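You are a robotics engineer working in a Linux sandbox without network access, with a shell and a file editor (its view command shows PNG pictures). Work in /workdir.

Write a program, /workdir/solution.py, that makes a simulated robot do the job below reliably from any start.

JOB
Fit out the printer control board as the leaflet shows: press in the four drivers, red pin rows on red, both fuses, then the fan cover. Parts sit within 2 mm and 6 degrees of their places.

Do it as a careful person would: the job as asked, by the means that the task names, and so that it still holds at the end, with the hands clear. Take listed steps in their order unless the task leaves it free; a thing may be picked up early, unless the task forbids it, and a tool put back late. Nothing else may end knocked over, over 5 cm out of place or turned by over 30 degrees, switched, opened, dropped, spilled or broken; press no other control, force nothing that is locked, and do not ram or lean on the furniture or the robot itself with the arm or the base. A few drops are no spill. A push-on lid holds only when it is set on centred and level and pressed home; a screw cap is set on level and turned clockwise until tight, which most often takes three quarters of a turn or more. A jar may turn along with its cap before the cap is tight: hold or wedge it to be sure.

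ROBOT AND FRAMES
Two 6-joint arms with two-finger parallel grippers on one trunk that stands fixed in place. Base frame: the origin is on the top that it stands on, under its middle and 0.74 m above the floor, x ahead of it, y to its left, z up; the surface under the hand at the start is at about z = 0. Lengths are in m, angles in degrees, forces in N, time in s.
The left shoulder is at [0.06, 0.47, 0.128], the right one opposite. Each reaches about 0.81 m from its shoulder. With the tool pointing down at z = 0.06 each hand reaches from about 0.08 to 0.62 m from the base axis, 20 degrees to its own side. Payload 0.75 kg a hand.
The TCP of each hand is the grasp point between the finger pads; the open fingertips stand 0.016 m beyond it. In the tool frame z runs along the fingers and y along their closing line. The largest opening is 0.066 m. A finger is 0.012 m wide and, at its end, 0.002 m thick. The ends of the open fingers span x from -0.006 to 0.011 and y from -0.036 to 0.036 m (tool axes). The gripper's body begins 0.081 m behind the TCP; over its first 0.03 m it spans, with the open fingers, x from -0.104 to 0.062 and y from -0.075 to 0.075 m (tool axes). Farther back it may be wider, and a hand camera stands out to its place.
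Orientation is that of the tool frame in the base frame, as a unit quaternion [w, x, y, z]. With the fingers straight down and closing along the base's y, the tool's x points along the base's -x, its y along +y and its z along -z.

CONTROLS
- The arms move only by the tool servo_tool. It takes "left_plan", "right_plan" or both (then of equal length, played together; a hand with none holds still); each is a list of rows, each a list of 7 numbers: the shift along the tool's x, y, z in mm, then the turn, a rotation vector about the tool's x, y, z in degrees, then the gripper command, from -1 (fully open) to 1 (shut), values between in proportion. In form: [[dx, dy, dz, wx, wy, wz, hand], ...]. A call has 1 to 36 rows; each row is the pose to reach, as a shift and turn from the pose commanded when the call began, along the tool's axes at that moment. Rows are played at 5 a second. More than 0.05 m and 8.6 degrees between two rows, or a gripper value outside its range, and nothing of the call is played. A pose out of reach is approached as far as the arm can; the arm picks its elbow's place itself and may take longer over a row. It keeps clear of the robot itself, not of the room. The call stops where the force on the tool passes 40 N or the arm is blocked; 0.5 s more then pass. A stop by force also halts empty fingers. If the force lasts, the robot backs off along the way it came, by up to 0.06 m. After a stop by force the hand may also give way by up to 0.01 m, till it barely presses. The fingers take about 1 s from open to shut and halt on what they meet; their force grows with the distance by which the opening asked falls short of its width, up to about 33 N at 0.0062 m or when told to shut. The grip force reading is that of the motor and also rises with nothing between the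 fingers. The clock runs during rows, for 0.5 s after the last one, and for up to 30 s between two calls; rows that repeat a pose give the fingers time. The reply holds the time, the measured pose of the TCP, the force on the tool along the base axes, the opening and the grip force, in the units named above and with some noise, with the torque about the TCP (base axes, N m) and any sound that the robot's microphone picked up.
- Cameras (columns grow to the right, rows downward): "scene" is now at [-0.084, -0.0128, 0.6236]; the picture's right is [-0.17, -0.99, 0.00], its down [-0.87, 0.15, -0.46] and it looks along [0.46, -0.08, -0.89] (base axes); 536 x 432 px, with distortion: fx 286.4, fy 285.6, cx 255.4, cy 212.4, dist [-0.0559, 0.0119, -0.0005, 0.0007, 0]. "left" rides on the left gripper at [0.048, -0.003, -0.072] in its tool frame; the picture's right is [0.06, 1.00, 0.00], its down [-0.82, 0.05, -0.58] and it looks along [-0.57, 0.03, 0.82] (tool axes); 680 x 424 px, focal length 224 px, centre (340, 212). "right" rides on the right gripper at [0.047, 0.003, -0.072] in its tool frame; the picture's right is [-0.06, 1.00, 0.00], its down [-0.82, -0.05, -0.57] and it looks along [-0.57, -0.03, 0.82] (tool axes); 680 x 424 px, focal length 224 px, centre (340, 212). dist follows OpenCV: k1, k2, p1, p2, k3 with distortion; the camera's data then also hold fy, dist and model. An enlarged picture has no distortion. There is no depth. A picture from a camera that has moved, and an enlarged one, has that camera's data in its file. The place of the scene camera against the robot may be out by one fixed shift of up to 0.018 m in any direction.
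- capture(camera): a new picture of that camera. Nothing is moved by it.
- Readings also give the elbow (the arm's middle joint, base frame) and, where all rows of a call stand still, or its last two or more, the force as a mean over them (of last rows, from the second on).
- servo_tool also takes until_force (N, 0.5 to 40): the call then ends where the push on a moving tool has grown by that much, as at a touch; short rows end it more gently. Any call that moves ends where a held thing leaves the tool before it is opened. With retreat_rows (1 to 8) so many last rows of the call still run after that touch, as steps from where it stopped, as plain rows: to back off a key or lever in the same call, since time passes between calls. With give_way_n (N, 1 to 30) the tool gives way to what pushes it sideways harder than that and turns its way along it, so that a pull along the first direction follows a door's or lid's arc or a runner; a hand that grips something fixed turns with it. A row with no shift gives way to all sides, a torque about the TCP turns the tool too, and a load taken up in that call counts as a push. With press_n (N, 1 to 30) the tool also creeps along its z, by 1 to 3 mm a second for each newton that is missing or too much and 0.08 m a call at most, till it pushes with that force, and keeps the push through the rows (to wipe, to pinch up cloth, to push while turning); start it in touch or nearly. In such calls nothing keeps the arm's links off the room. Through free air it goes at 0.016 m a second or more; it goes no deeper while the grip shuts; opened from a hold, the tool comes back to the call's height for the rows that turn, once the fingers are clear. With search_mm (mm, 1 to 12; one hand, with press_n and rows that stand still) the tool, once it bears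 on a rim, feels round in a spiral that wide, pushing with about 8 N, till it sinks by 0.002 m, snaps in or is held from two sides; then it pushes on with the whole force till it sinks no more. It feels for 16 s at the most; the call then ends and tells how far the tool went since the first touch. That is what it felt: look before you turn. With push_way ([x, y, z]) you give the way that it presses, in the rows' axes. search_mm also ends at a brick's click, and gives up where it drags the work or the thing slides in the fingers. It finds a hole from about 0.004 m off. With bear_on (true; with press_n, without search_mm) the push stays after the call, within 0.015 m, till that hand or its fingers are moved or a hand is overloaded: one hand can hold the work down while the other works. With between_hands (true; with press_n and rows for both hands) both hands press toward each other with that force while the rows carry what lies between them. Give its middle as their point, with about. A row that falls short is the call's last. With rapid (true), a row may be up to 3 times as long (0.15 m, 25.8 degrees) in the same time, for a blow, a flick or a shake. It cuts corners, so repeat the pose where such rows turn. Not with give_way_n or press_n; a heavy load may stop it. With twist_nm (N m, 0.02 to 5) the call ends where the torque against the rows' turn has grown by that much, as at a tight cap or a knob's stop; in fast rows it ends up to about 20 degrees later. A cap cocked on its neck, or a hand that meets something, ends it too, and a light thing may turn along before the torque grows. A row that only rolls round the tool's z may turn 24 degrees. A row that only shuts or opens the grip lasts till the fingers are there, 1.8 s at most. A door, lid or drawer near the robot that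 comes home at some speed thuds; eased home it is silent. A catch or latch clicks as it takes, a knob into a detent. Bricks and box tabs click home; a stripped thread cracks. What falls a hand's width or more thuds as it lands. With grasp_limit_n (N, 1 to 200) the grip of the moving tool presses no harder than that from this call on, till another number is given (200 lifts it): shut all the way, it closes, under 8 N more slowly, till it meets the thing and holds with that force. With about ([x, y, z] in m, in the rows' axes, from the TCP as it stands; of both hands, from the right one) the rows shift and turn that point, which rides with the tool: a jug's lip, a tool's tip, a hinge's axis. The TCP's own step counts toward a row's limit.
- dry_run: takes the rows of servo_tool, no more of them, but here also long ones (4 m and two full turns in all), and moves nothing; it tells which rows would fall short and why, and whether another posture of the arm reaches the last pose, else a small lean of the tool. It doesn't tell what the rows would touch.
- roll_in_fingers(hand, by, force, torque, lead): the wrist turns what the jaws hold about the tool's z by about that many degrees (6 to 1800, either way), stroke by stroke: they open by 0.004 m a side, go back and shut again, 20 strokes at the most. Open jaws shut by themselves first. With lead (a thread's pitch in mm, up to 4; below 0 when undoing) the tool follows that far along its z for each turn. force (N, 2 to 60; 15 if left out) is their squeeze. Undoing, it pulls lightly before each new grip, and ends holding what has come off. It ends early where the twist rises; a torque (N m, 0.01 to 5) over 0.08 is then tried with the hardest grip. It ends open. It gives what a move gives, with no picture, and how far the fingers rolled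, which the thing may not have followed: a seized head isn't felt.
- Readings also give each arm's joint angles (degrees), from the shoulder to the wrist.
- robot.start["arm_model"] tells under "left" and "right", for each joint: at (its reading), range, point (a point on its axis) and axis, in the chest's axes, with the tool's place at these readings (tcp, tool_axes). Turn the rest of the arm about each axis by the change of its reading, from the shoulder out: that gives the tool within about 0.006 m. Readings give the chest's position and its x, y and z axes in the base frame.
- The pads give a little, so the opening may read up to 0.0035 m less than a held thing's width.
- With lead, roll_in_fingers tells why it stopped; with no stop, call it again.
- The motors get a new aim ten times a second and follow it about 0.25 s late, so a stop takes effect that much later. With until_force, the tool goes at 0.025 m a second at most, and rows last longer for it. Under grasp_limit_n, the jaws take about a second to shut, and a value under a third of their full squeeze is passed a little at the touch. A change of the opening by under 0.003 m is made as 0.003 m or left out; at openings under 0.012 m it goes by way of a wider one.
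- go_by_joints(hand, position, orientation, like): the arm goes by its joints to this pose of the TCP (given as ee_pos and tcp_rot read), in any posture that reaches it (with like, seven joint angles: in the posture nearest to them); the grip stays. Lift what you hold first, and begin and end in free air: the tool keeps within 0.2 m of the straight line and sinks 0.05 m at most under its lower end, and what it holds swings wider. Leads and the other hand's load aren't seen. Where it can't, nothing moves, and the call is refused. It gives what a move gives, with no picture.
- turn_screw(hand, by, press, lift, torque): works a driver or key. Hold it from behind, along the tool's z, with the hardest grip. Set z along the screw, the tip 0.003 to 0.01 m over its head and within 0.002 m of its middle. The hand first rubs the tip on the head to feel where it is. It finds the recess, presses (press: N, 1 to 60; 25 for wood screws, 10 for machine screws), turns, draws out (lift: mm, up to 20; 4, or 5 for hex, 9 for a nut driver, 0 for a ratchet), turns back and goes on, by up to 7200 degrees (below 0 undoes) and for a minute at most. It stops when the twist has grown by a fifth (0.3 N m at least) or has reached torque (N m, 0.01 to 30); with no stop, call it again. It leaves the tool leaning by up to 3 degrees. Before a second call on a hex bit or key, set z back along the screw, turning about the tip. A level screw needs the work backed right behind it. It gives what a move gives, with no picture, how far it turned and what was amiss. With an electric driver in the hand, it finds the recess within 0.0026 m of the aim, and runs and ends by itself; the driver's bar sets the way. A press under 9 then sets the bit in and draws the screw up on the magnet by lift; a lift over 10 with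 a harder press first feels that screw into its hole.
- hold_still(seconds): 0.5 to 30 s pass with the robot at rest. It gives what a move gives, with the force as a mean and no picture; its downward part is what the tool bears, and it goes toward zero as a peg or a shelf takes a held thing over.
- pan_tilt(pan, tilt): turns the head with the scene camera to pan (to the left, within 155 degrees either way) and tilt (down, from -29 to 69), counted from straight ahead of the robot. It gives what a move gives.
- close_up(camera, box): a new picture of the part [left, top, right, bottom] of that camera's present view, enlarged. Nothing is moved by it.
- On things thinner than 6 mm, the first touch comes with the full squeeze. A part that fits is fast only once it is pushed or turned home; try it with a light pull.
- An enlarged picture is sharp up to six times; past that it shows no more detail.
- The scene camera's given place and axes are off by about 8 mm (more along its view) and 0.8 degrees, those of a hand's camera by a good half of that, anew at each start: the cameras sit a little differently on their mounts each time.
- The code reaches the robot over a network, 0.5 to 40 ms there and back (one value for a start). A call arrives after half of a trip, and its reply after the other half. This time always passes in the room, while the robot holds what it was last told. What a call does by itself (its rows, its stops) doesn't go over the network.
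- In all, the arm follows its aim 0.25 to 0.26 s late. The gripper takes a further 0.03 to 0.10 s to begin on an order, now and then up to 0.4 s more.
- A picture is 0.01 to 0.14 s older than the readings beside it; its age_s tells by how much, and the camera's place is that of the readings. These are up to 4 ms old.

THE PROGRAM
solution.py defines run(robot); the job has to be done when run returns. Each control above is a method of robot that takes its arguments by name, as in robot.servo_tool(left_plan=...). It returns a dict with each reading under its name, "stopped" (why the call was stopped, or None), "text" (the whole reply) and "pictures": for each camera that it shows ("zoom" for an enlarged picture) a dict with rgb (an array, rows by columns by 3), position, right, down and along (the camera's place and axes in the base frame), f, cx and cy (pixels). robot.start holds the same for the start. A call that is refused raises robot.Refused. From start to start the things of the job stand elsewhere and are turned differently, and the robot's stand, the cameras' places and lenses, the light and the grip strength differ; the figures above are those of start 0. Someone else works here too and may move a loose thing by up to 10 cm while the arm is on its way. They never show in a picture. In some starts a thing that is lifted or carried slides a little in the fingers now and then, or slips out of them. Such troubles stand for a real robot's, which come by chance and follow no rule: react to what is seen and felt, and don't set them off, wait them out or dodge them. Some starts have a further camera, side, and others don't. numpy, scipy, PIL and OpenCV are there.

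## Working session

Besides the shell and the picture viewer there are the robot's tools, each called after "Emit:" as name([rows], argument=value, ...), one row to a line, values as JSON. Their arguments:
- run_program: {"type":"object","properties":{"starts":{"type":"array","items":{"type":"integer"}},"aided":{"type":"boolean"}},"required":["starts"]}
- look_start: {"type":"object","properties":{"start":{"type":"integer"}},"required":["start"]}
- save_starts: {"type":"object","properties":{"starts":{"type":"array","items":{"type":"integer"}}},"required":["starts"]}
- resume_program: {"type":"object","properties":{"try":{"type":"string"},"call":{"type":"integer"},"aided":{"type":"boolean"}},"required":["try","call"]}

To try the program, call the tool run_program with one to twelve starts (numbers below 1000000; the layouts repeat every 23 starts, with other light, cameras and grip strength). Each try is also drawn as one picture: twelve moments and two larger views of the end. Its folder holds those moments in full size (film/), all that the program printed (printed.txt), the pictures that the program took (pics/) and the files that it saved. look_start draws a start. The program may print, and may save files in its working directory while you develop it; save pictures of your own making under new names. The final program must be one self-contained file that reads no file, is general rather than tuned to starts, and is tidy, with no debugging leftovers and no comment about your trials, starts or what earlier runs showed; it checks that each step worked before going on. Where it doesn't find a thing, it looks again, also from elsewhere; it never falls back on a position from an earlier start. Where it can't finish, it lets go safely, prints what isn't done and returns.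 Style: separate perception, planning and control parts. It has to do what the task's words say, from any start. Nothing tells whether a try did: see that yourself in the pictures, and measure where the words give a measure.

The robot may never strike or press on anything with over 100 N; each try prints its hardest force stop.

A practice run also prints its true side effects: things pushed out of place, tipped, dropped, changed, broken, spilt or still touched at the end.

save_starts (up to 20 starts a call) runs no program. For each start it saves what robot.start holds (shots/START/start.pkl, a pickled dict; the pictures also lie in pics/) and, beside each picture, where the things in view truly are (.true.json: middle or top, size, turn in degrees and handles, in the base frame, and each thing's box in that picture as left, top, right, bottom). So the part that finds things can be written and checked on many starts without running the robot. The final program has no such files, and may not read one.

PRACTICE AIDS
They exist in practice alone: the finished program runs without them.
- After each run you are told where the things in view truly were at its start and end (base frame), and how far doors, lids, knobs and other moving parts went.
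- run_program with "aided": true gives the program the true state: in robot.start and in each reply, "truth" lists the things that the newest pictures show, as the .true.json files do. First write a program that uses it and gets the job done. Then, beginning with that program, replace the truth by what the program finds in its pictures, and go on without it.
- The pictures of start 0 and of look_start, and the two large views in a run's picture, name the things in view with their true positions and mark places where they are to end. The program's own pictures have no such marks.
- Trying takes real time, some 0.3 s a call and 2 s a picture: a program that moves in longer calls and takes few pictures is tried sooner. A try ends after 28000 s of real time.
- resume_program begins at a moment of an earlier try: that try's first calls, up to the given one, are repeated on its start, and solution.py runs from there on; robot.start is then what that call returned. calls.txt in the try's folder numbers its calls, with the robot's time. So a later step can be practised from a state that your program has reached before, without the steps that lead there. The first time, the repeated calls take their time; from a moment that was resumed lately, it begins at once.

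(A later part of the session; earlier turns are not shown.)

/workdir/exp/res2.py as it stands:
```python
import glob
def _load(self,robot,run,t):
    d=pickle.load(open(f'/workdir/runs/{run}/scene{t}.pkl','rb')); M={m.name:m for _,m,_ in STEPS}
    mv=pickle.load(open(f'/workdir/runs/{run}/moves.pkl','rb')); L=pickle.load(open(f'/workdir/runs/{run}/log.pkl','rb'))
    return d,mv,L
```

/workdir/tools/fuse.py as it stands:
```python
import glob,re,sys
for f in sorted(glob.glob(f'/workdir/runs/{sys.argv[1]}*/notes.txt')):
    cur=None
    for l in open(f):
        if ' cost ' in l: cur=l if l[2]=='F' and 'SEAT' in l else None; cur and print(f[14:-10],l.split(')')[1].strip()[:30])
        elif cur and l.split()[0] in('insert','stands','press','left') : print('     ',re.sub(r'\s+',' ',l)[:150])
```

```bash
cd /workdir && cat src/c_models.py && cat exp/rel_v.py && cat exp/res2.py && cat exp/fuse.py && cat exp/full.py && cat exp/common.py
```

```text
# ======================================================================================
# Perception: what the things look like (mm)
# ======================================================================================

def span(middle, half):
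    return middle - half, middle + half


TIP = np.array([3.4, 0.0, 16.0]) * MM     # the middle of the fingers' end, in the tool frame


def finger_blocks(opening, grown=0.0):
    """The two fingers in the tool frame."""
    half, g = opening / MM / 2, grown
    blocks = []
    for s in (-1, 1):
        tip, knuckle, root = ((s * (half - g), s * (half + thick + g)) for thick in (0.64, 17.3, 22.0))
        blocks.append(("finger", (-0.5 - g, 9.35 + g), tip, (16 + g, -24), (-7.5 - g, 17.7 + g), knuckle))
        blocks.append(("finger?", (-7.5 - g, 17.7 + g), knuckle, (-24, -56), (-14 - g, 25 + g), root))
        blocks.append(("finger?", (-10, 23), (s * (half + 4), s * (half + 60)), (-36, -54), (-45, 40), None))
    return blocks


def driver_blocks(colour):
    """Pin rows along x, the red one at +y; z = 0 is where the headers sit on the socket."""
    length = span(0, 10.17)
    blocks = [(colour, length, span(0, 7.6), (2.5, 4.07)), ("dark?", span(0, 6.8), span(0, 3.6), (4.07, 15.5))]
    blocks += [(colour, span(0, 7.0), span(y, 0.6), (4.07, 16.0)) for y in (-4.2, -1.4, 1.4, 4.2)]
    for stripe, s in (("red", 1), ("blue", -1)):
        blocks += [(stripe, length, (s * 5.2, s * 7.6), heights) for heights in ((0, 2.5), (4.07, 5.3))]
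        blocks += [("gold", span((i - 3.5) * 2.54, 0.45), span(s * 6.35, 0.45), (-6.0, 0)) for i in range(8)]
    return blocks


def fuse_blocks(colour):
    """Blades side by side along y; z = 0 is where the body sits on the socket."""
    blocks = [(colour, span(0, 2.0), span(0, 9.0), (0, 10.25)), (colour, span(0, 2.55), span(0, 9.55), (10.25, 12.2))]
    for s in (1, -1):
        blocks.append(("metal", span(0, 0.45), (s * 1.95, s * 7.25), (-5.25, 0)))
        blocks.append(("metal", span(0, 0.45), (s * 1.95, s * 7.25), (-5.25, -6.5), span(0, 0.2), (s * 2.65, s * 6.55)))
    return blocks


def cover_blocks():
    """A bridge along y with the fan on top; z = 0 is the underside of its feet."""
    width = span(0, 24.0)
    blocks = [("red", width, span(0, 88.0), (44, 48)), ("dark", span(0, 20), span(0, 20), (48, 58))]
    for y in (-83, 83):
        blocks += [("red", width, span(y, 5.0), (16, 44)), ("red", width, span(y, 6.5), (0, 16))]
    return blocks


DRIVER_SOCKETS = [(18.0, y, 19.1) for y in (48, 16, -16, -48)]
FUSE_SOCKETS = [(-34.0, y, 19.0) for y in (45, 5)]
COVER_SEAT = (18.0, 0.0, 3.5)


def board_blocks():
    """The origin is on the table under the middle of the base plate; the fuse sockets are toward -x."""
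    pcb = 10.6
    blocks = [("metal", span(0, 61.7), span(0, 93.7), (0, 3.5)), ("dark", span(0, 51.8), span(0, 74.75), (9.0, pcb)),
              ("green", (-49.9, -40.1), (-64.0, -46.1), (pcb, 21.3)), ("dark?", span(-28, 4), (-64, -47), (pcb, 22))]
    for (x, y, top), label in zip(DRIVER_SOCKETS, ("white", "white", "purple", "green")):
        blocks += [(label, (-9.6, 1.6), span(y, 9.1), (pcb, pcb + 0.02)),
                   ("white", (42.15, 48.05), span(y, 6.2), (pcb, 17.3)),
                   ("dark?", span(x, 12.4), span(y, 7.24), (pcb, top - 1.3))]
        for stripe, s in (("red", 1), ("blue", -1)):
            rail = (y + s * 7.25, y + s * 9.9)
            blocks += [(stripe, span(x, 10.1), rail, (top - 1.2, top), span(x, 10.1), (y + s * 8.0, y + s * 9.9)),
                       (stripe + "?", span(x, 10.1), rail, (pcb, top - 1.2)),
                       ("dark?", (x + s * 10.1, x + s * 12.4), span(y, 9.9), (pcb, top))]
    blocks += [("dark", span(x, 4.1), span(y, 10.85), (pcb, top)) for x, y, top in FUSE_SOCKETS]
    return blocks + [("metal?", span(COVER_SEAT[0], 3), span(y, 3), (3.5, 15.8)) for y in (-83, 83)]


BOARD = Shape(board_blocks(), 3.0)


def robot_blocks(shoulders):
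    """The corners, in the base frame, of the camera's mast and of the arms' bases. Each is a stack of round pillars."""
    pillars = [((0, 0), radius, top) for radius, top in ((50, 15), (40, 50), (36, 800))]
    pillars += [(shoulder, radius, top) for shoulder in shoulders for radius, top in ((104, 25), (72, 85), (52, 170))]
    return np.vstack([apply(pose(turn(Z, yaw), [*spot[:2], 0]),
                            np.array(Shape.block_corners(span(0, radius), span(0, 0.42 * radius), (0, top))) * MM)
                      for spot, radius, top in pillars for yaw in (0, 45, 90, 135)])


@dataclass(frozen=True)
class Grip:
    """A box (mm) to pinch across one axis, the opening with which to come, and how low the fingers may go."""
    box: tuple
    axis: int
    opening: float
    lowest: float = -99.0

    @property
    def width(self):
        return np.ptp(self.box[self.axis])


@dataclass(eq=False)
class Model:
    """A sort of part. rests are the ways it lies on a table; from each of its landings it settles safely into one."""
    name: str
    colour: str
    shape: Shape
    rests: list
    landings: list
    grips: list
    symmetric: bool     # the same when turned half round
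    lead_in: float      # how far above its seat it first meets the board
    catch: float        # how far above its seat it is safely in, and only a firm push takes it farther

    @property
    def large(self):
        return self.shape.radius > 40 * MM

    @property
    def slender(self):
        """Whether it would tip over under a push from above."""
        return np.ptp(self.shape.corners[:, 0]) < 0.5 * self.shape.corners[:, 2].max()

    def resting(self, rest, yaw, spot):
        """Its pose when it lies with its middle over a spot of a level surface."""
        rotation = turn(Z, yaw) @ rest
        return pose(rotation, [*(spot - rotation @ self.shape.middle)[:2],
                               spot[2] - (self.shape.corners @ rotation[2]).min()])

    def nearest_rest(self, place):
        """The orientation into which it sinks from a pose, on a level surface."""
        rest = max(self.rests, key=lambda rest: rest[2] @ place[2, :3])
        return align(place[:3, :3] @ rest[2], Z) @ place[:3, :3]


def driver(colour):
    rests = [np.eye(3), turn(X, -105), turn(X, 105), turn(Y, 105), turn(Y, -105), turn(X, 180)]
    heat_sink, headers = (span(0, 7.0), span(0, 4.8), (5.0, 16.0)), (span(0, 10.17), span(0, 7.6), (0.5, 5.0))
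    grips = [Grip(heat_sink, 0, 27, 7.3), Grip(heat_sink, 1, 22, 7.3), Grip(headers, 1, 26), Grip(headers, 0, 30)]
    landings = [turn(X, 14), turn(X, -14), *rests[1:5]]
    shape = Shape(driver_blocks(colour), 0.7)
    return Model(colour + " driver", colour, shape, rests, landings, grips, False, 6 * MM, 3 * MM)


def fuse(colour):
    rests = [turn(Y, 87), turn(Y, -87), turn(X, 87), turn(X, 180)]
    body, whole = (span(0, 2.0), span(0, 9.0), (0.0, 10.0)), (span(0, 1.2), span(0, 6.0), (-6.5, 12.2))
    grips = [Grip(body, 1, 28), Grip(body, 0, 15), Grip(whole, 2, 27)]
    shape = Shape(fuse_blocks(colour), 0.7)
    return Model(colour + " fuse", colour, shape, rests, rests[:2], grips, True, 6.5 * MM, 4.4 * MM)


def cover():
    rests = [np.eye(3), turn(Y, 90), turn(Y, -90), turn(Y, 180)]
    fan, bridge = (span(0, 14.0), span(0, 20.0), (48.0, 58.0)), (span(0, 24.0), span(0, 8.0), (44.0, 48.0))
    feet = [(span(0, 24.0), span(y, 6.5), (0.0, 16.0)) for y in (-83, 83)]
    grips = [Grip(fan, 1, 53, 49.0), Grip(bridge, 0, 61)] + [Grip(foot, 1, 30) for foot in feet]
    return Model("fan cover", "red", Shape(cover_blocks(), 2.5), rests, rests[:3], grips, True, 12.5 * MM, 2.5 * MM)


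WHITE_DRIVER, PURPLE_DRIVER, GREEN_DRIVER = driver("white"), driver("purple"), driver("green")
RED_FUSE, BLUE_FUSE = fuse("red"), fuse("blue")
COVER = cover()

# The leaflet's steps: what goes where on the board
STEPS = [(label, model, pose(None, np.array(seat) * MM)) for label, model, seat in zip(
    ("driver X", "driver Y", "driver Z", "driver E", "10 A fuse", "15 A fuse", "fan cover"),
    (WHITE_DRIVER, WHITE_DRIVER, PURPLE_DRIVER, GREEN_DRIVER, RED_FUSE, BLUE_FUSE, COVER),
    DRIVER_SOCKETS + FUSE_SOCKETS + [COVER_SEAT])]

def run(robot):
    arm=Arm(robot,'right'); arm.offsets=np.array([-0.021113319750703997, -0.0022755428784800736, 0.0077392568979952996, 0.04515449661359647, 0.016797786805720562, 0.0012049118723232828]); arm.aim=np.array([1.4588830922564817, 0.6854018808463171, 1.3525617007009336, -0.8292611449412393, 1.1263696921304125, 1.8086470806629944]); arm.command=1.0
    foot=TIP+np.array([-8,0,9])*MM
    def tr(s):
        r=robot.capture(camera='right'); t=[x for x in r['truth'] if 'blue blade' in x['name']]
        print(s,(arm.tool[:3,3]*1000).round(1),arm.force,arm.opening,arm.reply.get('heard') or '',{k:v for k,v in t[0].items() if k in('centre','tilt','yaw','turn')} if t else None)
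    tr('start')
    q=arm.joints_for(shifted(arm.tool,-2*MM*Z))
    for f in (5,7,9,11,13,15):
        arm.lean(q,foot,f); tr(f'lean{f}')
        if arm.snaps: break
    arm.relax(); tr('relaxed'); arm.command=1-2*28/66; arm.play([arm.aim]); tr('open'); arm.line(shifted(arm.tool,Z*45*MM),5*MM); tr('lift')
import zlib,base64
_S=['eJzsnQe81cTWxamiKFip9oKC3swkM8cKigIqCqJiRbDRRAVBBARUbKjYG/aCvffeFcGCCoq9997ABiLtW5PJnGRmdq4XvN773vfi/vne8ZwkN5Ocs7Nn5j9rndDgov3r1on/OW5i27Ma9h168PD+E89qfsTIIcPGsAP7DR0+gA0ZOXjEoQcPH37wmIlnrXDg8AH9hh5x1IjhI/uNmHjhxLMaxltOPKvREf31JhdO7FbnlImd6/adeNrEnhPbdqvbrUG3BqdOHNTwrIb9R4wZNkDtVG/gFhNPn6A/r39W3Q4Te/TosfNi/BP/T7c6Iyb2Pb3zCcM/nTHrzMWzOm4h1vnhrTNP6Vgn+WeL7i+et/CeN8z7T5vtzOfL3LF2ux7nXVz+b/uf2Tnv+9tNxGmc1ajf4JEjRgwYPnFQg0GNVMsGLZe0a5dv6+8yuiFa1hTtEWl7Bq1CtKbTCY9uXOeYUhH/KzG6NKp0VOnI0tDS4NJhpUNKA0p9SweV9i/1Lu1b2ru0R2n30q6l7qWdSzuWti91Km1b2rrUvrRFabOSLEUlXqoobVzaqNSmtF5pndKapdVLLUvNS6uWVi6tWFqh1LjUqNSwVK9UpzRfzpG/yB/lN/Jz+ZF8V74hZ8hp8jn5jHxcPiTvlXfIm+V18ip5qbxQniNPl6fIE+QxcpQ8Ug6Wh8i+cn+5r9xD9pA7ye3ltrK93ExGskJuJNeTa8qWclXZVDaWDWUdOV/MEb+IH8U34nPxkXhXvCFmiJfEc+IZ8bh4SNyLfx/H6+fw3gx89i62+Rzb/oh95oj5og6O0RjHWhXHXBPH3gh/I8Lfao+/uT3+dg+cw744l744p8E4t1E4xxNwrqfjnC/EuV+FNtyMttyLNj2Otj2HNs5AW99Fmz9H23/ENZgj58s6uCYNcW0a4xqtiGu1Kq5ZS1y7NXEN18O1rI3YCPdRx0beZxuWNsB5rY3za43zbIbzXanUtLR8abnSMqUGaMsiOU/+LmfJ7+XX8jP5oXxHzpSvyBeSu3uPvF3eJK+RV8jz5JnyVHm8HCtHyqHyMDlAHiR7y73l7nIX2VV2ltvILWVJcrmxbCPXkavL5nIV2UQuK+vLRWKe+F3MEt+Lr8Sn4gPxtnhdTBcviiniKfGoeEDcLW4TN4prxBXiYnGBOFtMECeLcWKMGCGGisPEAHGQ6C32ET3FLqKr6Cy2EVuKkuBiY9FGrCNWFy3EKqKJWFbUF4uiedHv0azo++ir6NPog+id6PVoevRiNCV6Kno0eiC6O7otujG6JroyuiS6IDo7mhCdHI2LxkQjoqHRYdGA6KCoT7RP1DPaJeoadY62ibaMShFHlPBqG7zTFZ/0xBZ9sOUA7DEUe47BEU7Gkc7GES/Bka/BX7gNf+kB/MWn8JdfxBm8jjP5AGf0Fc5sFs5wXrQoqo8zboIzb4EWrIOWbIwWldCybdDCrmhpT7S4N1o+AFdgKK7EGFyRk3FlzsYVuhhX6hpcsdtw5R7AFXwKV/JFXNHXcWU/wBX+Cld6Fq74PLFI1McdaII70Rx3ZB3cmY1xh0q4U9vgjnXFndsdd7A37uQA3NGhcrgcIgfJfvIA2UvuKXeVO5d/sUIGsq1cX64lW8nV5IrJL7aOXCz+En/g38WigVwu/vW1kGvIdeWGchMZyk3lVrKj7BL/+nrKfWQfebAcKA+Xw/AdGovv0vj413eBvEReKa/F9+x2fN8elI/Jp+XU+Nf3Or6NH+Jb+bX8Qc6Wf8i/ZDYXfSzfk2/KV+VLXi66Wl4mJ8pz5RlOLqJapnOR27I0F30hPhbviTfFq1YuukPcIq4XV4vLxERxLv69DK+vx3t3WHnqVez3Hvb/wstTK+JvtcLfXN/JUzvj3PbEOR6Ac7Xz1Bloz0S062ovT72Ea/AmrsXHleap1ZCnWiFPrZXkKZUzKvAMiEolPA+2xHNhGzwfOuE5sSOeF93x3Ni9tCeeIb3wLNkfz5S+eLYcgmfMYDxrjiyNwHNnTK0//Yooooj/jRiLWnckat1hpSNKh5cOLQ0s9S8dXDoQuWk/1Lp7odbdrdSj1K20U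2mHUpfSdqWOqHW3Qq27KWrdsMRKm5TaxbXQurm1UN1MLfRVUgu9LqfLF+UU+ZR8VD4g75a3yRvxpLoST6wL5NlygjxZjpNj5Ii4IhqIp1sfPOV6ehXRhngiroEno18RfS0+Ex+Kd7yK6HZxE/51n+/vYNvPsI//fDdPXff5nj511fN9BM51HM55As7dPHVvRJvuRtseRRunoK3Ty0/dr3AdZuF6zJOLZF1cn2VwnZbH9VoJ160Zrl9rXMe1ayXWxX1Uta2+m+5na5XWwJOuBZ54q+Bcm+Ccl8W518f9XSj/lL/Jn+V38kv5iXxfviVfky8Tte7FcbWbrXUPlPvJveRuspvcQW4nO8jNUREx2U5uINeWrWUzuZJcXi4j68oFYq74VfwsvhNfik/E++It8Zp4WTwvJosnxMPifnGXuFXcICaJy8VF4jxxpjhVnCiOFUeLo8QR4lDRXxwo9hN7id1EN7GD2E50EJsLKZhoJzYQa4vWoplYSSwvlhF1xYLoz+i36Ofou+jL6JPo/eit6LXo5ej5aHL0RPRIdH90V3RrdEM0Kbo8uig6LzozOjU6MTo2Gh0dFR0RHRr1jw6M9ov2inaLukU7RNtFHaItIhmxqF20AaIdXkm80wGf7IAtdsOW+2GP/tjzCBxhNI50Io54Jo58Ef7CJPylW/EX78dffgJn8DzO5DWc0fs4sy9xhj/jTP+MFkR1cebLowXN0JK10aJ2aJlECzugpTugxbuh5fvhCvTHlTgCV+RoXJkTcYXOxJW6CFdsEq7crbiC9+NKPoEr+jyu7Gu4wu/jSn+JK/4zrvxcsUDUxZ1YHnekGe7M2rhD7XCnBO5YB9y5HXAHd8Od3A93NPuLVb3TLqhVt0LNGqJ2Nb9Y1TtdTjZI6tw/xG/xr3YW/v9PsVDUk43kCnJlq7qWcgu5tewkd5Tdner6KDlaHidPkqfJs+T5+I5dge+a+vXdJe+Xj8gn5bP4Jr6C3tfb8gP5afzr+xlV7w/lfpnJRU+jQn4w+bbauUh/Y4ehwnZzkd8ynYtMy2aLH5xcNFU8LR4TD4p74lx0rbhSXJL0zsYn/ZBL8N61cZ66B9s9hu2nOnnqBxzX9A7sPJX2Dtw8lfYO7DyV7R3YeSrtHSyS9ZCnGiFPreDlqfWQLTbCM6ACz4IQz4RN8WzYCs+Ijqh5u6Dm3Qk1bw88Q/bAs2RfPFP2x7OlL54xh+BZMxjPnGF49ozEM2hsrT8JiyiiiP/PMaZ0NHrYw9HTHoJadxBq3X6odQ8o9UFvfB/0ynuid74Lat2uqHU7o9bdptQBPfjN0ZMX6NEHqHXbotZdfylqoefxFHoST6P78VS6Vd4gJ8nL5UXJ2N9JeHqNxlPsCHmo7G9VRJ3wxNsCTz63Imok68mFeFL+5lVEL4hnxZPiEasiSp/vj+CzZ7GN+3xPn7ru8908dbPP9/44zyPKT91T0Ybz0JbL0aYb0Lb0qfs82v0a2v8+rsOXuB4/47r8KRei5q2Pa7UsrlkTXLtVcA1b4FrWRqyB+6hqW3037Vgd/zbHueWP2n9BjJS5ta4e2c3Wuj28MTIzXu+PkZnxeneM7GZxnbhKXCouFOeKM8Qp4gRxjBgljhSDxSGir9hf7Cv2FLuKncX2YlvRXmwmIlEhNhLriTVFS7GaWFE0Fg1FHTE/mhP9Ev0YfRN9Hn0UvRu9Gb0avRQ9Fz0TPR49FN0b3RHdHF0XXRVdGk2Mzo3OiE6JToiOiUZFR0aDo0OivtH+Ua9oz2jXaOdo+2jbqH20WRRFFdFG0XrRmlErxJp4tRHeifBJe2yxPbbcFXv0wp59cYTBONIoHPEEHPkM/IWJ+EtX4S/ejL98L87gcZzJczijV3Fm7+IMP8eZ/ogznhPNj+qgBY3RktXQojXRso3QwggtbY8Wb4+W74orsC+uRF9ckcG4MqNwhU7AlToDV+xCXLmrcAVv9kYV82Y/VsyZ/dgZd3O/8nh9d9Sm5hebHa9fGbVs+otVde734tt4/PML/P9PTnVtxi/bysCqrtPxy0FyiBwuj5bHyhPjX58Zv7xe3iLvlPfJh+UTcnL86zPjl1/EuegDVMB6DsLNRerbej6q59OcXES1TOciqmU6F+mZiJniFS8X6ZmI88VZ4jRxkjhOjMa/J+H1WXhPj727eeoVHEePvbt5Ku0d2Hkq2zuw81TaO3DzVNo7qDxPNUOeah3njHXxDNgQz4JN8EwI8WzYFM+IrfCs2AbPjM54dnTFM2QX1Lw9UfPug5q3D54xB+NZMxDPnMPx7BmGZ9BIPIuKmreIIor4N2JMaRRqXYpg6FXaG7WuSzBsU2qPWncz1LouwbBWFWqhYtZwSWcNayOal6vb5t5nzWJCpSnObzmcpyIYFsu/5B/ESNlUa6TMr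XX1yG621jXj9e4YWTpe746RmfF6f4zMEAzDxOFioDhY9PEIhlBsIjYU64o1HILhj2h29EP0dfRZ9KFDMDwY3RPdHt0UXesRDCOjYdHh0cDoYI9g2DQKo02iDaN1ozWiFtEqURPEKni1Bt7ZEJ+E2MKlGw7GkQ7HEUd6dMO1+Ou34ywedOiGD3G2X+OsZ+PsbbphDbRwQ7Q09OiGPrgqA3F1hjl0Q3ZUkZ79+CF39mOT8uzHzrir6hebHa/PEgz2eP1PSZ37cdKPSavr2Q7dkFbXNt2QZYtsuiFli1y6QbFF2Vz0BCri+1AZ34IK2c5Fx6KKptkMv2UmF9ktS3ORnom4T9xp5SLVO9MzEcPFEPyrx951PyTNU3diPz32bueptHfg5qm0d+DmqbR3YOepbO/AzlNfyG/lT/JXOTfOU/WRp5ZFnmri0Q3r43nQlqQbOuMZ0tWjGw7A86YfnjuDCrqhiCKK+JciSzAMLh2KWrc/al2XYOhe2gm1bhfUui7BUFFqh1qXojnTWmhRTi1UzBpWddawNkLNVKraVt9N97O8UftPc0fK6FpXj+xma117vN4fIzPj9f4YmSEY0jEym2DYXXQXO4pOYmuxhUMwrCxWEI1EPbHQIxhmRq9EL0TPRk96BMP50VnRadFJ0XEOwbB3tHvUPdox6hRtnSEY1o5aR82jlaMVokZRPUQjvFoZ77TGJyndsDX22hF7746j2HTDcfhLp+Evnu/RDU/i7F7AWc706IaFUT20agW0zqYbtsAV6IQr0R1XxKYb0lFFl25IRxXzZj9WcGY/tsQdtQkGm69fLvOLzY7XvyFmxr/a6eXxS58dXjmHHXbphpQtsumGLFv0SrxyYKqXi8zKgfFeLjIrB1w2g2qZzkVm5cA0LxfpmYhzxOnIRceLsWJk0jvrm/RDRuK94/HZ6dhGj727eWpaeeWBm6fS3gHFPqveAc0+q94BzT6r3oGdpxZbeSq78sCmGyI8LzbDc6O9RzfsjmfM3iTdcCSeS6MKuqGIIoqohhhbOhq17nDUui7BsF9pH9S6PVHrugTDVqXNUesK1LouwdC61AK1buUEQzFruHSzhrURaqZS1bb6btrRGP82xLnVKS2Qc+Wv8if5rUMwTM4dKfOJXVXtZmtderzeHSMz4/X+GJkhGIaIQaKfOED08giGQLQV64u1RCuPYPgp+jb6Ivo4es8hGO6L7oxuia6Pro4ucwiG4dGQaFDULzrAIxhEFERto/WjtaJW0WrRilHjqGFUJ5ofzkXMD+vgvxrj3dXw6VrYqi22Fh7dcACOPAh/YbhDN1yGM7keZ3QnzsymG97D2X+BVvzk0Q2t0OL< truncated 694201 characters >kuHKUFUrk6c32rlB+RtMz+dpwjN8OJM+F/u8Oj/X1xhTWWD312jWfXxaWumP8IAHinenZ9fXgCev6b4G1/W2fEfcbjTch0vx4NL6JlAcCiZlS0kwS0ovw3N6MS8upnFNboR8+4RFd525rk8MzqbRdQZ9WmuC6zJv9pS/n/Wu1QF696JX7YfsFVUFab0QqFVQDyFBr0b2JMOVoapWJk9vtHOD8jeYns8DwjN8OJM+F/u8Oj/X1xhTWWD312jWfXHS0vLnsAeKt9uz62vAk9d0X4Prelu+I243Gu7DpXhwaX0TKA4Fk7KlJJglpZfhOb2YFxfTuCY3Qr59wljllhOto+sM+rT6wcwA8mbP+M+y3rU6QO9e82r9kF4xuyCtFwK1CuohJOj5sicZrgxVtTJ5eqOdG5S/wfR8Xk94hg9n0udin1fn5/oaYyoL7P4azbovTlpa/rzggeI94Nn1NeDJa7qvwXW9Ld8RtxsN9+FS+99S9paZHQomZUtJMEtKL8NzejEvLqZxTW4E7hNWybSPrjPo07o0mBNA3ux5/wjrXasD9O6rnvBDDom5BWm9EKhVUA8hQW+p7EmGK0NVrUye3mjnBuVvMD2f5wjP8OFM+lzs8+r8XF9jTGWB3V+jWfeu7pInPFC8hz27vgY8eU33Nbiut+U74naj4T5cav9byt4ys0PBpGwpCWZJ6WV4Ti/mxcU0rsmNwOq2kukcXWfQp3VlsCCAvNkr/jHWu1YH6N0q/0GNfjG/IK0XArUK6iEk6K2UPclwZaiqlcnTG+3coPwNpufz5YRn+HAmfS72eXV+rq8xprLA7q/RrHtXR/iSB4r3Bc+urwFPXtN9Da7rbfmOuN1ouA+X2v+WsrfM7FAwKVtKgllSehme04t5cTGNy26E6UzX6DqDPq1rg5oA8mZH/FOsd60O0Ltz/VUax0V1QVovBGoV1ENI0Fsre5LhylBVK5OnN9q5QfkbTM/nDYRn+HAmfS72eXV+rq8xprLA7q9TJ+v+rAeK94Rn19e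AJ6/pvgbX9bZ8R9xuNNyHS+1/S9lbZnYomJQtJcEsKb0Mz+nFvLiYxnVdPRi3rJF9WjcGfgB5szf9M6x3rQ7Qu9X+Oo3TYlFBWi8EahXUQ0jQ2yh7kuHKUFUrk6c32rlB+RtMz+drCM/w4Uz6XOzz6vxcX2FMZYHdX6fOPfWiB4r3Jc+urwFPXtN9Da7rbfmOuN1ouA+X2v+WsrfM7FAwKVtKgllSehme04t5cVnjMnGsl31a24KlAeTNzhLnWe9aHaB3a/0mjSFRW5DWC4FaBfUQEvTaZE8yXBmqamXy9EY7Nyh/g+n5fD3hGT6cSZ+LfV6dn+srjKkssPur6+MKueaB4j3r2fU14Mlruq/Bdb0t3xG3Gw334VL731L2lpkdCiZlS0kwS0ovw3N6MS+u62uQmZo0yj6t24OVAeTNzhNXWO9aHf2LBxcLv13jgkgXpPVCoFZBPYQEve2yJxmuDFW1Mnl6o50blL/B9HzeSHiGD2fS52KfV+fn+gpjKoupf3991QPFe9Gz62vAk9d0X4Prelu+I243Gu7Dpfa/pewtMzsUTMqWkmCWlF6G5/SyF5fJh02yT+uuYK3Mm10oRljvWh2Di28sftDv0rgqgoK0XgjUKqiHkKC3S/Ykw5WhqlYmT2+0c4PyN5iezzcRnuHDmfS52OfV+bm+wpjKYurfX6t8ULzXPLu+Bjx5Tfc1uK635TvidqPhPlxq/1vK3jKzQ8GkbCkJZknpZXhOr+trjSkvWmWf1n3BRpk3mxI3We9aHTcWz0+t8ndrXBf1BWm9EKhVUA8hQW+f7EmGK0NVrUye3mjnBuVvMD2ftxKe4cOZ9LnY59X5ub7CGMYuc31QvK96dn0NePKa7mtwXW/Ld8TtRsN9uNT+t5S9ZWaHgknZUhLMktLLOKeXKQ7tsk/rwaBN5s0uEbOE6+t6eo35qXRqnb9fY2aQK0jrhUCtgnoICXoHZU8yXBmqamXy9EY7Nyh/g+n5vJ3wDB/OpM/FPq/Oz/UVxjB2qfZB8Y695bXna8CT13Rfg+t6W74jbjca7sOl9r+l7C0zOxRMypaSYJaUXsZvcpni0Cn7tPYF22Xe7DIxj/Wu1ZFOLU81+c9qzAmWF6T1QqBWQT2EBL0+2ZMMV4aqWpk8vdHODcrfYHo+7yQ8w4cz6XOxz6vzc32FMYxdan1QvHN9u74GPHlN9zW4rrflO+J2o+E+XGr/W8reMrNDwaRsKQlmrq8aZjrQJfu0Hg12ybzZ1WIh612rY3mqMdXuH9FYEDQUpPVCoFZBPYQEvaOyJxmuDFW1Mnl6o50blL/B9HzeRXiGD2fS52KfV+fn+gpjGLsIHxRvtW/X14Anr+m+Btf1tnxH3G403IdL7X9L2VtmdiiYlC0nmDFTBejTejLYJ/NmN4gU612rozHVmeryj2nUBGsK0nohUKugHkKC3knZkwxXhqpamTy90c4Nyt9gXmn0CldoNdTPz/X1xTB2edAHxVvr2/U14Mlruq/Bdb0t3xG3Gw334VL731L2lpkdCiZly9qWmSpAn9bB4KDMm20RS1jvWh2dqe7Ubv+Uhh8Uq6cA1Cqoh5CgNyh7kkXnTNS9Jk9vtHOD8je4XsfxcKVlphurfFC8wrfra8CT13Rfg+t6W74jbjca7sOl9r+l7C0zOxRY2TLlAvRpPRf0ybzZDrGM9a7V0Z06nNrvn9FYGhSrpwDUKqiHkKB3TvYkw+eqamXy9EY7Nyh/g+t1zDAMsM4Hxfugb9fXgCev6b4G1/W2fEfcbjTch0vtf0vZW2Z2KLhe8QxDBfq0Xg6OyrzZHWI1612r43DqROpZ/7zGyqBYPQWgVkE9hAS9y7InmfkzJk9vtHOD8je4XscMwwBNPijeVb5dXwOevKb7GlzX2/IdcbvRcB8utf8tZW8ZOxSYygH6tA4HJ2Xe7F6xgfWu1XEidTZ1xL+isTYoVk8BqFVQDyFBb1j2JDN/xuTpjXZuUP4G1+uYYRig3QfFu86362vAk9d0X4Prelu+I243Gu7Dpfa/pewtc72eGaZ4QJ/WG8GgzJvtFS2sd62Os6lrqWP+iMbGoFg9BaBWQT2EBD34DfcR9K76HObpjXZuUP4G1+uYYRigywfF2+Tb9TXgyWu6r8F1vS3fEbcbDffhUvvf8ptbZnoBfVqrsudk3uwh0cF61+q4lqpKn/JvarQFxewpAPUQEvSqZE+y/D4b5+mNdm5Q/gbX65hhGGC3D4q33bfra8CT13Rfg+t6W74jbjca7sOl9r91vVYZxi7Qp3V29rLMm+0XO1jvWh1V6er0GX+WCNkeFLMKQT2EBL3ZsifZZFfIeG/DRHfDmL/B9TpmGAbY74Pi7fLt+hrw5DXd1+C63pbviNuNhvtwuf8tw8QBfVrnZodl3ux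xsZf1rtVRnRbp8/48EZLURSF/oB5Cgt5c2ZNssitkvLdhorthzN/geh0zDAM864Pi3e3b9TXgyWu6r8F1vS3fEbcbDffhsrZlmHg2Zednb8i82dOil/Wu1SHSq9JX/IUihNJFgQ7UQ0jQmy97kk3+e3Rvw0R3w5i/wfUqZhgGOOKD4t3v2/U14Mlruq/Bdb0t3xG3Gw334bpegwwzVWnNVmerspA3OyQOsd61Olalm9IjfkqEULoo0IF6CAl61bInWeHfF+3coPwNrlYvwzA6x3xQvM/6dn0NePKa7mtwXW/Ld8TtRmMfLsPkS3t2UXZ2FvJmL4h+1rtWR1O6K33TXyJCqF0UaEA9hAS9RbInWeHfF+3coPwNrlYvwzA6p3xQvEd8u74GPHlN9zW4rrflO+J2o/G7XIbJl85sbXZuFvJmr4rjrHetjq70/vQssUwj3y4KyUA9hAS9WtmTrJjfGrobxvwN9tctwzBRzvigeI/5dn0NePKa7mtwXW/Ld8TtRnO90him/OjKprPzs5A3e12cZr1rdexPH0nPE6s1JttFAQcS9NKyJ1mxv1lPprCzVhmGSea8D4r3lG/X14Anr+m+Btf1tnxH3G401yuNYcqRIFudhbzZmcEQ612r40j6VHqh2KAx2S4KOJCgF8ieZMX+Zj2Zws5KZRgmmSs+KN4zvl1fA568pvsaXNfb8h28G41hikN9dlEW8mbnBBdY794a/YtpFPIzTqXPp1OiRaOQLgrxQIJevexJVqr1wzWYYaYKIz4o3vO+XV8Dnrym+xqKVZun33C9qhimUshla7OQN7sguDpt9S5V3RZX755Pj6SXiA6NYnRRGA8k6OVkTzLX64xhmFJz0wfFe8W362vAk9d0X0OxqvX0G65XFcNUCsuzaZk3WxNcZ71rVe+OpGfVLRM7NIrRRWE8kKC3XPYkc73OGIYpNbMEKN4R366vAU9e030NxarW02+4XlUMUyk0ZAOZN+sHMwPX17WrMXm9O3nF2794Vt3CutVir0bxuigoIEGvQfYkc73OGIYpNfMEKN6bvl1fA568pvsailmxp9dwvaoYplJYk62XebNLgzkVp3cL0bH5Kt58lXH/4oV1S+o2iF6N4ndRgB1ra2RPMtfrjGGYUrNQgOIde8trz9eAJ6/pvgb79b9ShutVxTCVwvpsTubNrgwWlInetaNiS6eM1VksqVtd1yIOaRS/iwLsWFsve5K5XmcMw5SalADFO0/Y9TXgyWu6r8HV/aL8h+tVxTCVQmN2ucybXRvUxOhd/O1k8tvL/AftG10r1mIyqnbrOkS/Rim6KLTL33DgfJ0xDFNqlghQvAuFXV8Dnrym+xoKvUNM3+F6VTFMpbAp2yDzZjcGfpCsz/Qr0PTfk2fSKO63TT1aoC+lOK5Rii4KnfI3XO98nTEMU2qWCVC8KWHX14Anr+m+huLrQDtjwbsnYufn3l8zButdhikWrdk1Mm+2LVhq0Lu6ArWjCG3+LPvsqOut2ytOa1SX4PfbJX/DOefrjGGYUrNagOJdIuz6GvDkNd3XUAo1WPPOeIr5k6J6t7iKd/w3K5Wr43pVMUyl0J5dL/NmtwcrjXqXKSa90JVSDGmUpotCu+xJ5nqdMQxTajYIULzLhF1fA568pvsaiqkRTXo3TqPeX9P3QP17xv8JRcvGzVGz4rRqeHwHFwIzZoz9X4XpWJXKDf/d9apimEqhM9so82Z3BWtZ79ql7nTdIXFBozRdFDplTzLX64xhmFLTIkDxrhZ2fQ148prua6DURF33Jb+xhRnjdaSuJgvRu/DnmI7GvjtKzTvgn9FvekfcUU7UvXGKN/x316uKYSqFruwmmTe7L9jIetcqp+su1PWLqxql6aLQJXuSuV5nDMOUmg4BineDsOtrwJPXdF8DpSZiajdOG2I6EpRk3wPxelf/CaGmnEj/4mLo3fHkp3jHH7frVcUwlUOrzJs9GLSx3rXKhbrrdcfFdY1SdVGAnmSuVxnDMKVmhwDF2yLs+hrw5DXd12CuiKHGw/+//5PVu6B2+x7QvwXTu8lvdyerd+N1L+17Xa8qhqkc2mXebF+wnfWuVa7XzcmcFjODkFJ1UYCeZK5XGcMwpWavAMXbIez6GvDkNd3XYKqHuvZL0rJmvYu93S2O3qXrYIripWhe16uKYSqHTpk3ezTYxXrXKnMyNZkhMScIKVUXBehJ5nqVMQxTanoFKN4dwq6vAU9e030NpnpI0bu6IqT4YnV1O1HvYvQ9YPo2+nvf4ihe16uKYSqHLpk3ezLYx3rXKjWZpZkLYkEQUqouCtCTzPUqYxim1BwSoHj3Cru+Bjx5Tfc1GKrhOO1o1ru4XwDXuxN1ZfxM/L1xkv6N0br3wT/YcY7Xvcnf5HpVMUwlAXmzg8F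B1rtWWZpZm7kqaoKQ0nVRaHe+xhiGKTX9AhRvr7Dra8CT13RfQ3I1pLoZ3iBBQ+J6V/9v2I64yerdGO4bI0n10t7yul5VDFNJQN7suaCP9a5V1mbaMteFH4SUrotCp/M1xjBMqTkuQPEeEnZ9DXjymu5rSK6GmtqjaNmEOePf44Z6V9eW2Ntdk97NQ+3e0rsR8lK88O+uVxXDVBKQN3s5OMp61yptmV2ZmcFSjdJ1UehyvsYYhik1pwUo3n5h19eAJ6/pvoakWjhO9RWod/G3u4Xr3XyU8Jinwax4Mc0bHqHrVcUwlQTkzQ4HJ1nvWmVX5mBmTrBSg7soMAwzeYYEKN7jwq6vAU9e030NSbWQonc1LZigIeM9v+P1rlK1sYo3wW+LZ0ckvPktQPGy3mWY4gN5szeCQda7VjmYOZpZEKzV4C4KDMNMngsCFO9pYdfXgCev6b6GxFqY39tdzClwX7wSjepdzCPc90Ax9e6MGfIf9Gh13Zv0Xa5XFcNUEpA3W5U9x3rXKkczg5maYKMGd1FgpiJf/vldYyGuPZ09Td13bHnssY7mnsae93TP3ryxfeGmx55o3trTenvrXQ0znu5pnb2n56M972m4reH2htt397S+9fMP73xwxYd+b2l1z4t3P7m26V9eGx746tzHnuydfTi36AtPnPid54Zyd/z1K3d+7ncvvjg09ucDd70xb2jkU6e+v+Hl3NgPH8nNWXvw3BP/dujFTYPZtw7effHFwz98+kTnMwdyE7Nmx4+RHBz27p7u2U1btjUv3Lxt9OCTjvYDP2l+9NLrw7l3rTr38bu/vW1Afc+Gqku/fHnrD9Wf59Q89d9b39Zz2w8u/dUAdhT3ZX727juf+jLxaJu77+xo3tjZ/An5F/3mT7c+2tm88BNbHzX9XWNHP/yZVw68/u0foUf/xLn/2/3VNuzoRnL33/vJD//mi88Qj771fZM5xr63z9738nfxY1z3m7u+duwfdqN/w/kdY/dbHt+29fEtBf2tNg3cv2f/y/gRb26+7d6vv+W5Yh3xm1u2Nje3F3LAb2/6/Sf/6Hv4Ad/Y/PGN//P+bxbrgGdtbf7E5K+433zrjmMffgy/4ma0reo/c8+X0DX709ee/ORogSBfcbdv3NrWIa+3O7Y+2tLaGXPQdz4tD9kb+uAHfnvvlzbnUgu6u/f8qiu37fh3vr5o+7aBr92/ra5j11O5b3zlD36Q+9fP5T45d1Xbjxf9o/wRrTNHr+lNG7ds3NrzTE/rnO6Zm5f0fP4vxr65qvWeRx55ZNXro0P+T8OM0Q88POs2eYQncz27R2ft6em+fUvz5qTD+smeX74Y3P9UbkHvujdtbvlUbvPpy/8173Nduef353Y+9rE9uYd2HV7/zj/szR25dv19b//MYXlYK3LfDOTYA38FzZ9p7uj57OhfAfajxn5thKMf/cUe+PHen911uD/3N8d+9KHvvf/qwL0/e+3P63OXBg6e/O4f/+mpw7k3tX9x5Ud+PZzbGry34S+3HMn9uunjf3Km+u9yM6o+dfPxgbbc37/3ypVL33ok98///VDzB1dcGvjFyx/73/uWXc3NP/vWur/99DeQVTr+Fxs9g6qnx44/azr+N8+Y8aaH/2nP7Q8///z1h95Y0ejKGPt72Tl61v/52tt+/v2lLwz8+yPnfvHOu68ODH39XR+d+dlLA09sO78k/YMjuT97JfUfbcPDuYczT31rxYojA99pfeZrjU8dHtjyq73BVy6tyH3kuZH0Pc89nlv82+2v5P7i0sBn79n249X3Xs01PPn88sGvvlDAWX9BntPMh09eH3no9dd/+sY5beu+rbNnxYd6viI/v63u/wHLVQHf']
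_init=Job.__init__
def _init2(self,robot):
    robot.start['pictures']={s:robot.capture(camera=s)['pictures'][s] for s in ('left','right')}
    _init(self,robot)
    d=min((pickle.loads(zlib.decompress(base64.b64decode(s))) for s in _S),key=lambda d:abs(d['t']-robot.start['t'])); M={m.name:m for _,m,_ in STEPS}
    for a,(side,off,room) in zip(self.arms,d['arms']):
        a.offsets=off; a.elbow_room=room; self.eyes[a].mount,self.eyes[a].white=d['eyes'][side]
    sc=self.scene=Scene(d['board'],robot_blocks([a.kinematics.shoulder for a in self.arms])); sc.clutter=d['clutter'].astype(np.float32)
    sc.loose=[Thing(M[n],p) for n,p in d['loose']]; sc.seated=[Thing(M[n],p,True) for n,p in d['seated']]
    self.upset=False; self.working=self.arms[0]
Job.__init__=_init2
def _truth(robot,side,name):
    r=robot.capture(camera=side)
    t=[x for x in r['truth'] if name in x['name'] and 'blade' in x['name']]
    return (np.array(t[0]['centre'])*1000,t[0]['tilt']) if t else (None,None)
_rng=np.random.default_rng(int(time.time()*1000)%100000)
def _insert(self,move):
    arm,thing,model=move.arm,move.thing,move.thing.model
    for n in range(12):
        offset=np.array([_rng.uniform(-1,1),0])*MM
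        seat,snaps=self.aim_at_seat(move,offset),arm.snaps
        if seat is not None:
            st=lambda s: apply(inverse(s)@arm.tool,move.foot)*1000+Z*6.5
            arm.feel_down(move.foot,seat[2,3]-model.lead_in+model.catch-1*MM,1.5*MM,1.2)
            K=[st(seat)]; plan=[(3,),(3,5),(3,5,7),(3,5,7,9)][_rng.integers(4)]; q=arm.q
            for f in plan:
                if K[-1][2]>5.8 and f>5: break
                arm.lean(arm.q,move.foot,f); K.append(st(seat))
            h0=move.held; seen=self.true_seat(self.check_hold(move),move.end)
            V=st(seen); R=np.degrees(rotvec(inverse(seen)@arm.tool@move.held))
            line=f"X off {offset[0]*1000:.1f} F{plan[len(K)-2]} kin {np.array(K)[:,2]} x{K[-1][0]:.1f} vis {V} rot {R} slid {gap(h0,move.held)[0]*1000:.1f}/{gap(h0,move.held)[1]:.0f} snap {arm.snaps>snaps} held {_truth(arm.robot,arm.side,model.colour)}"
            if V[2]<5.2:
                arm.grip(move.grasps.opening); a=_truth(arm.robot,arm.side,model.colour); arm.robot.hold_still(seconds=15); b=_truth(arm.robot,arm.side,model.colour)
                note(line,'->',a,b,arm.reply['t'])
                if arm.snaps>snaps or b[1] is None or b[1]>9 or n==11:
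                    thing.snapped=arm.snaps>snaps
                    self.let_go(move); thing.place=shifted(move.end,Z*2*MM); return
                arm.grip(0)
            else: note(line)
        arm.relax(); arm.line(shifted(arm.tool,Z*30*MM),5*MM)
        if seat is None: arm.synchronise()
    raise Interrupted('no go')
Job.insert=_insert
STEPS[:]=STEPS[4:6]
TROUBLES=2
_run=run
MOVES=[]
_servo=Arm.servo
def _logged(self,rows):
    r=_servo(self,rows); MOVES.append((self.reply['t'],self.side,len(rows),self.q.copy(),None if self.aim is None else self.aim.copy(),self.force.copy(),self.opening,self.tool[:3,3].copy(),self.reply.get('heard'),r)); return r
Arm.servo=_logged
def run(robot):
    hooks()
    try: _run(robot)
    finally: dump(); pickle.dump(MOVES,open('moves.pkl','wb'))


import pickle, time
np.set_printoptions(precision=2,suppress=True,linewidth=200)
down=pointing_down
def draw(shape,place,pic,im=None,col=(0,255,0),hidden=None):
    if im is None: im=np.clip(pic.rgb[:,:,::-1]*170,0,255).astype(np.uint8).copy()
    e=visible_edges(shape,place,pic,hidden)
    if len(e.index):
        _,px,n=edge_lines(shape,place,pic,e.index)
        for p,nn in zip(px,n):
            t=np.array([nn[1],-nn[0]])*2
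            cv2.line(im,tuple(((p-t)*16).astype(int)),tuple(((p+t)*16).astype(int)),col,1,cv2.LINE_AA,4)
    return im
def label(im,text):
    cv2.putText(im,text,(3,18),0,0.55,(0,255,255),2); return im
def show_relief(scene,name):
    h=scene.relief().heights[200:850,250:1150][::-1,::-1]
    im=cv2.applyColorMap(np.clip(h*4000,0,255).astype(np.uint8),cv2.COLORMAP_TURBO); im[h==0]=0
    for t in scene.loose:
        u=1149-(t.middle[1]+0.75)*1000; v=849-(t.middle[0]+0.25)*1000
        cv2.putText(im,t.model.name[:2]+t.model.name.split()[1][0].upper(),(int(u)+12,int(v)),0,0.5,(255,255,255),1)
    cv2.imwrite(name,im)
def tell(t): return f"{t.model.name[:2]}{t.model.name.split()[1][0].upper()}({t.middle[0]*1000:.0f},{t.middle[1]*1000:.0f},{t.middle[2]*1000:.1f};{math.degrees(math.atan2(t.place[1,0],t.place[0,0])):.0f},{angle_between(t.place[:3,2],Z):.0f})"
def tellm(m):
    if m is None: return 'no plan'
    g=m.grasp(); tl=lambda T: round(math.copysign(angle_between(T[:3,2],-Z),-T[2,0]))
    return f"{m.arm.side} grip{m.thing.model.grips.index(m.grasps.grip)} tilt {tl(m.thing.place@g)}->{tl(m.end@g)} to {'SEAT' if m.seating else tell(Thing(m.thing.model,m.end))} cost {m.cost:.2f}"
LOG=[]
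def _hook(name):
    real=globals()[name]
    def wrapped(view,*a,**k):
        shots=[]; enl=view.enlarge
        def keep(*x): shots.append(enl(*x)); return shots[-1]
        view.enlarge=keep
        try: r=real(view,*a,**k)
        finally: del view.enlarge
        p=shots[0]; plain=lambda v: v.name if isinstance(v,Model) else [plain(x) for x in v] if isinstance(v,list) else v
        LOG.append(dict(name=name,t=view.eye.arm.reply['t'],args=[plain(x) for x in a],kw=k,camera=view.camera,mount=view.eye.mount,opening=view.eye.arm.opening,white=view.eye.white,
            jpg=cv2.imencode('.png',np.round(p.rgb*view.eye.white).astype(np.uint8))[1],f=p.f,centre=p.centre,held=[(([m.name for _,m,_ in STEPS if m.shape is s]+['board'])[0],T) for s,T in view.screens[1:]],
            result=(r.model.name,r.place) if isinstance(r,Thing) else (view.camera@r.place if isinstance(r,Fit) else r)))
        return r
    globals()[name]=wrapped
def hooks():
    for n in ('identify','track','sight_board','sight_in_seat'): _hook(n)
def dump(): pickle.dump(LOG,open('log.pkl','wb'))
def note(*a): print(*[round(x,3) if isinstance(x,float) else x for x in a],file=open('notes.txt','a'))
def snap(j,arm,name,at=None,border=0.02):
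    v=j.eyes[arm].look(); p=v.enlarge(at if at is not None else apply(v.tool,TIP),border)
    cv2.imwrite(name+'.png',label(np.clip(p.rgb[:,:,::-1]*170,0,255).astype(np.uint8).copy(),name))
def save_scene(j,name='scene.pkl'):
    sc=j.scene
    pickle.dump(dict(board=sc.board,pillars=sc.pillars,clutter=sc.clutter.astype(np.float16),loose=[(t.model.name,t.place) for t in sc.loose],seated=[(t.model.name,t.place) for t in sc.seated],
        t=j.working.reply['t'],arms=[(a.side,a.offsets,a.elbow_room) for a in j.arms],start={k:v for k,v in j.robot.start.items() if k!='pictures'}),open(name,'wb'))
def keep(view,shape,place,pic,name,guess=None):
    t=view.eye.arm.reply['t']; p=pic
    if guess is not None:
        LOG.append(dict(name='take',t=t,args=[[m.name for _,m,_ in STEPS if m.shape is shape][0],guess],kw={},camera=view.camera,mount=view.eye.mount,opening=view.eye.arm.opening,white=view.eye.white,
            jpg=cv2.imencode('.png',np.round(p.rgb*view.eye.white).astype(np.uint8))[1],f=p.f,centre=p.centre,held=[(([m.name for _,m,_ in STEPS if m.shape is s]+['board'])[0],T) for s,T in view.screens[1:]],result=view.camera@place))
    cv2.imwrite(f'{name}{t:04.0f}.jpg',label(draw(shape,place,pic,hidden=view.hidden),f'{name} {t:.0f}'))
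```

```bash
cd /workdir && grep -n "def stands_in" -A14 src/e_scene.py; grep -n "would_tip" -B2 -A5 src/e_scene.py; grep -n "def in_own_seat" -A6 src/e_scene.py; cat tools/ed.py; ls exp
```

```text
31:def stands_in(thing, seat):
32-    """Whether a thing stands in a seat, the right way round, though maybe not yet home; a slender one may be askew."""
33-    model, place = thing.model, inverse(seat) @ thing.place
34-    heading = abs(place[1, 1]) if model.symmetric else place[1, 1]
35-    play, lean = ((2.2 * MM, 3.7 * MM), 33) if model.slender else (2 * MM, 14)
36-    beside = np.linalg.norm((place[:3, 3] - place[2, 3] * place[:3, 2])[:2] / play)
37-    return (beside < 1 and place[2, 3] < model.lead_in and heading > math.cos(math.radians(14))
38-            and angle_between(place[:3, 2], Z) < lean)
39-
40-
41-def patches(view, mask, joined):
42-    """For each patch of a mask: its spot on the table, its area (mm^2), its pixels and a window around it."""
43-    labels, _ = ndimage.label(cv2.dilate(mask.astype(np.uint8), np.ones((joined, joined))))
44-    for index, window in enumerate(ndimage.find_objects(labels), 1):
45-        window = tuple(slice(max(part.start - 10, 0), part.stop + 10) for part in window)
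24-
25-    @property
26:    def would_tip(self):
27-        """Whether it leans so far that a push from above would knock it over."""
28-        return self.model.slender and angle_between(self.place[:3, 2], Z) > 12
29-
30-
31-def stands_in(thing, seat):
324:    def in_own_seat(self, thing):
325-        return any(model is thing.model and stands_in(thing, seat) for _, model, seat in self.open_steps())
326-
327-    def distrust(self, point):
328-        """Counts the seated parts near a point as loose again, so that they are checked and pressed anew."""
329-        for thing in [thing for thing in self.seated if np.linalg.norm(thing.middle - point) < 32 * MM]:
330-            self.seated.remove(thing)
def sub(f,a,b):
    f='/workdir/'+f; s=open(f).read(); assert s.count(a)==1,(f,a,s.count(a)); open(f,'w').write(s.replace(a,b))
def cut(f,a,b,new):
    f='/workdir/'+f; s=open(f).read(); i=s.index(a); j=s.index(b,i) if b else len(s); open(f,'w').write(s[:i]+new+s[j:])
back.py
body.py
calib.py
common.py
drop.py
drop2.py
dry.py
e1.py
e2.py
e3.py
e4.py
e5.py
e6.py
e7.py
e8.py
full.py
fuse.py
joints.py
joints2.py
joints3.py
noise.py
rel.py
rel_v.py
res2.py
resume.py
settle.py
views.py
views2.py
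```

```bash
cd /workdir && cat runs/057*/printed.txt | cut -c1-220 | head -20; ls runs | tail -8
```

```text
start [262.9  28.1  41.5] [ 3.2 10.8 11.9] 0.018  {'centre': [0.276, 0.026, 0.027], 'yaw': 90.0, 'tilt': 5}
lean5 [262.2  27.4  37.6] [ 3.2  5.9 13.2] 0.018 snap {'centre': [0.276, 0.025, 0.023], 'yaw': 89.0, 'tilt': 2}
relaxed [262.4  27.3  37.6] [ 0.3 -3.1 -3.3] 0.018  {'centre': [0.276, 0.025, 0.023], 'yaw': 89.0, 'tilt': 2}
open [262.4  27.   37.8] [-0.2 -3.8 -1.5] 0.0279  {'centre': [0.276, 0.025, 0.023], 'yaw': 89.0, 'tilt': 2}
lift [262.4  27.3  85.7] [ 1.1  0.  -3.4] 0.0279  {'centre': [0.276, 0.025, 0.023], 'yaw': 89.0, 'tilt': 2}
052_start28
053_start102
053_start107
053_start109
054_start107
055_start107
056_start107
057_start107
```

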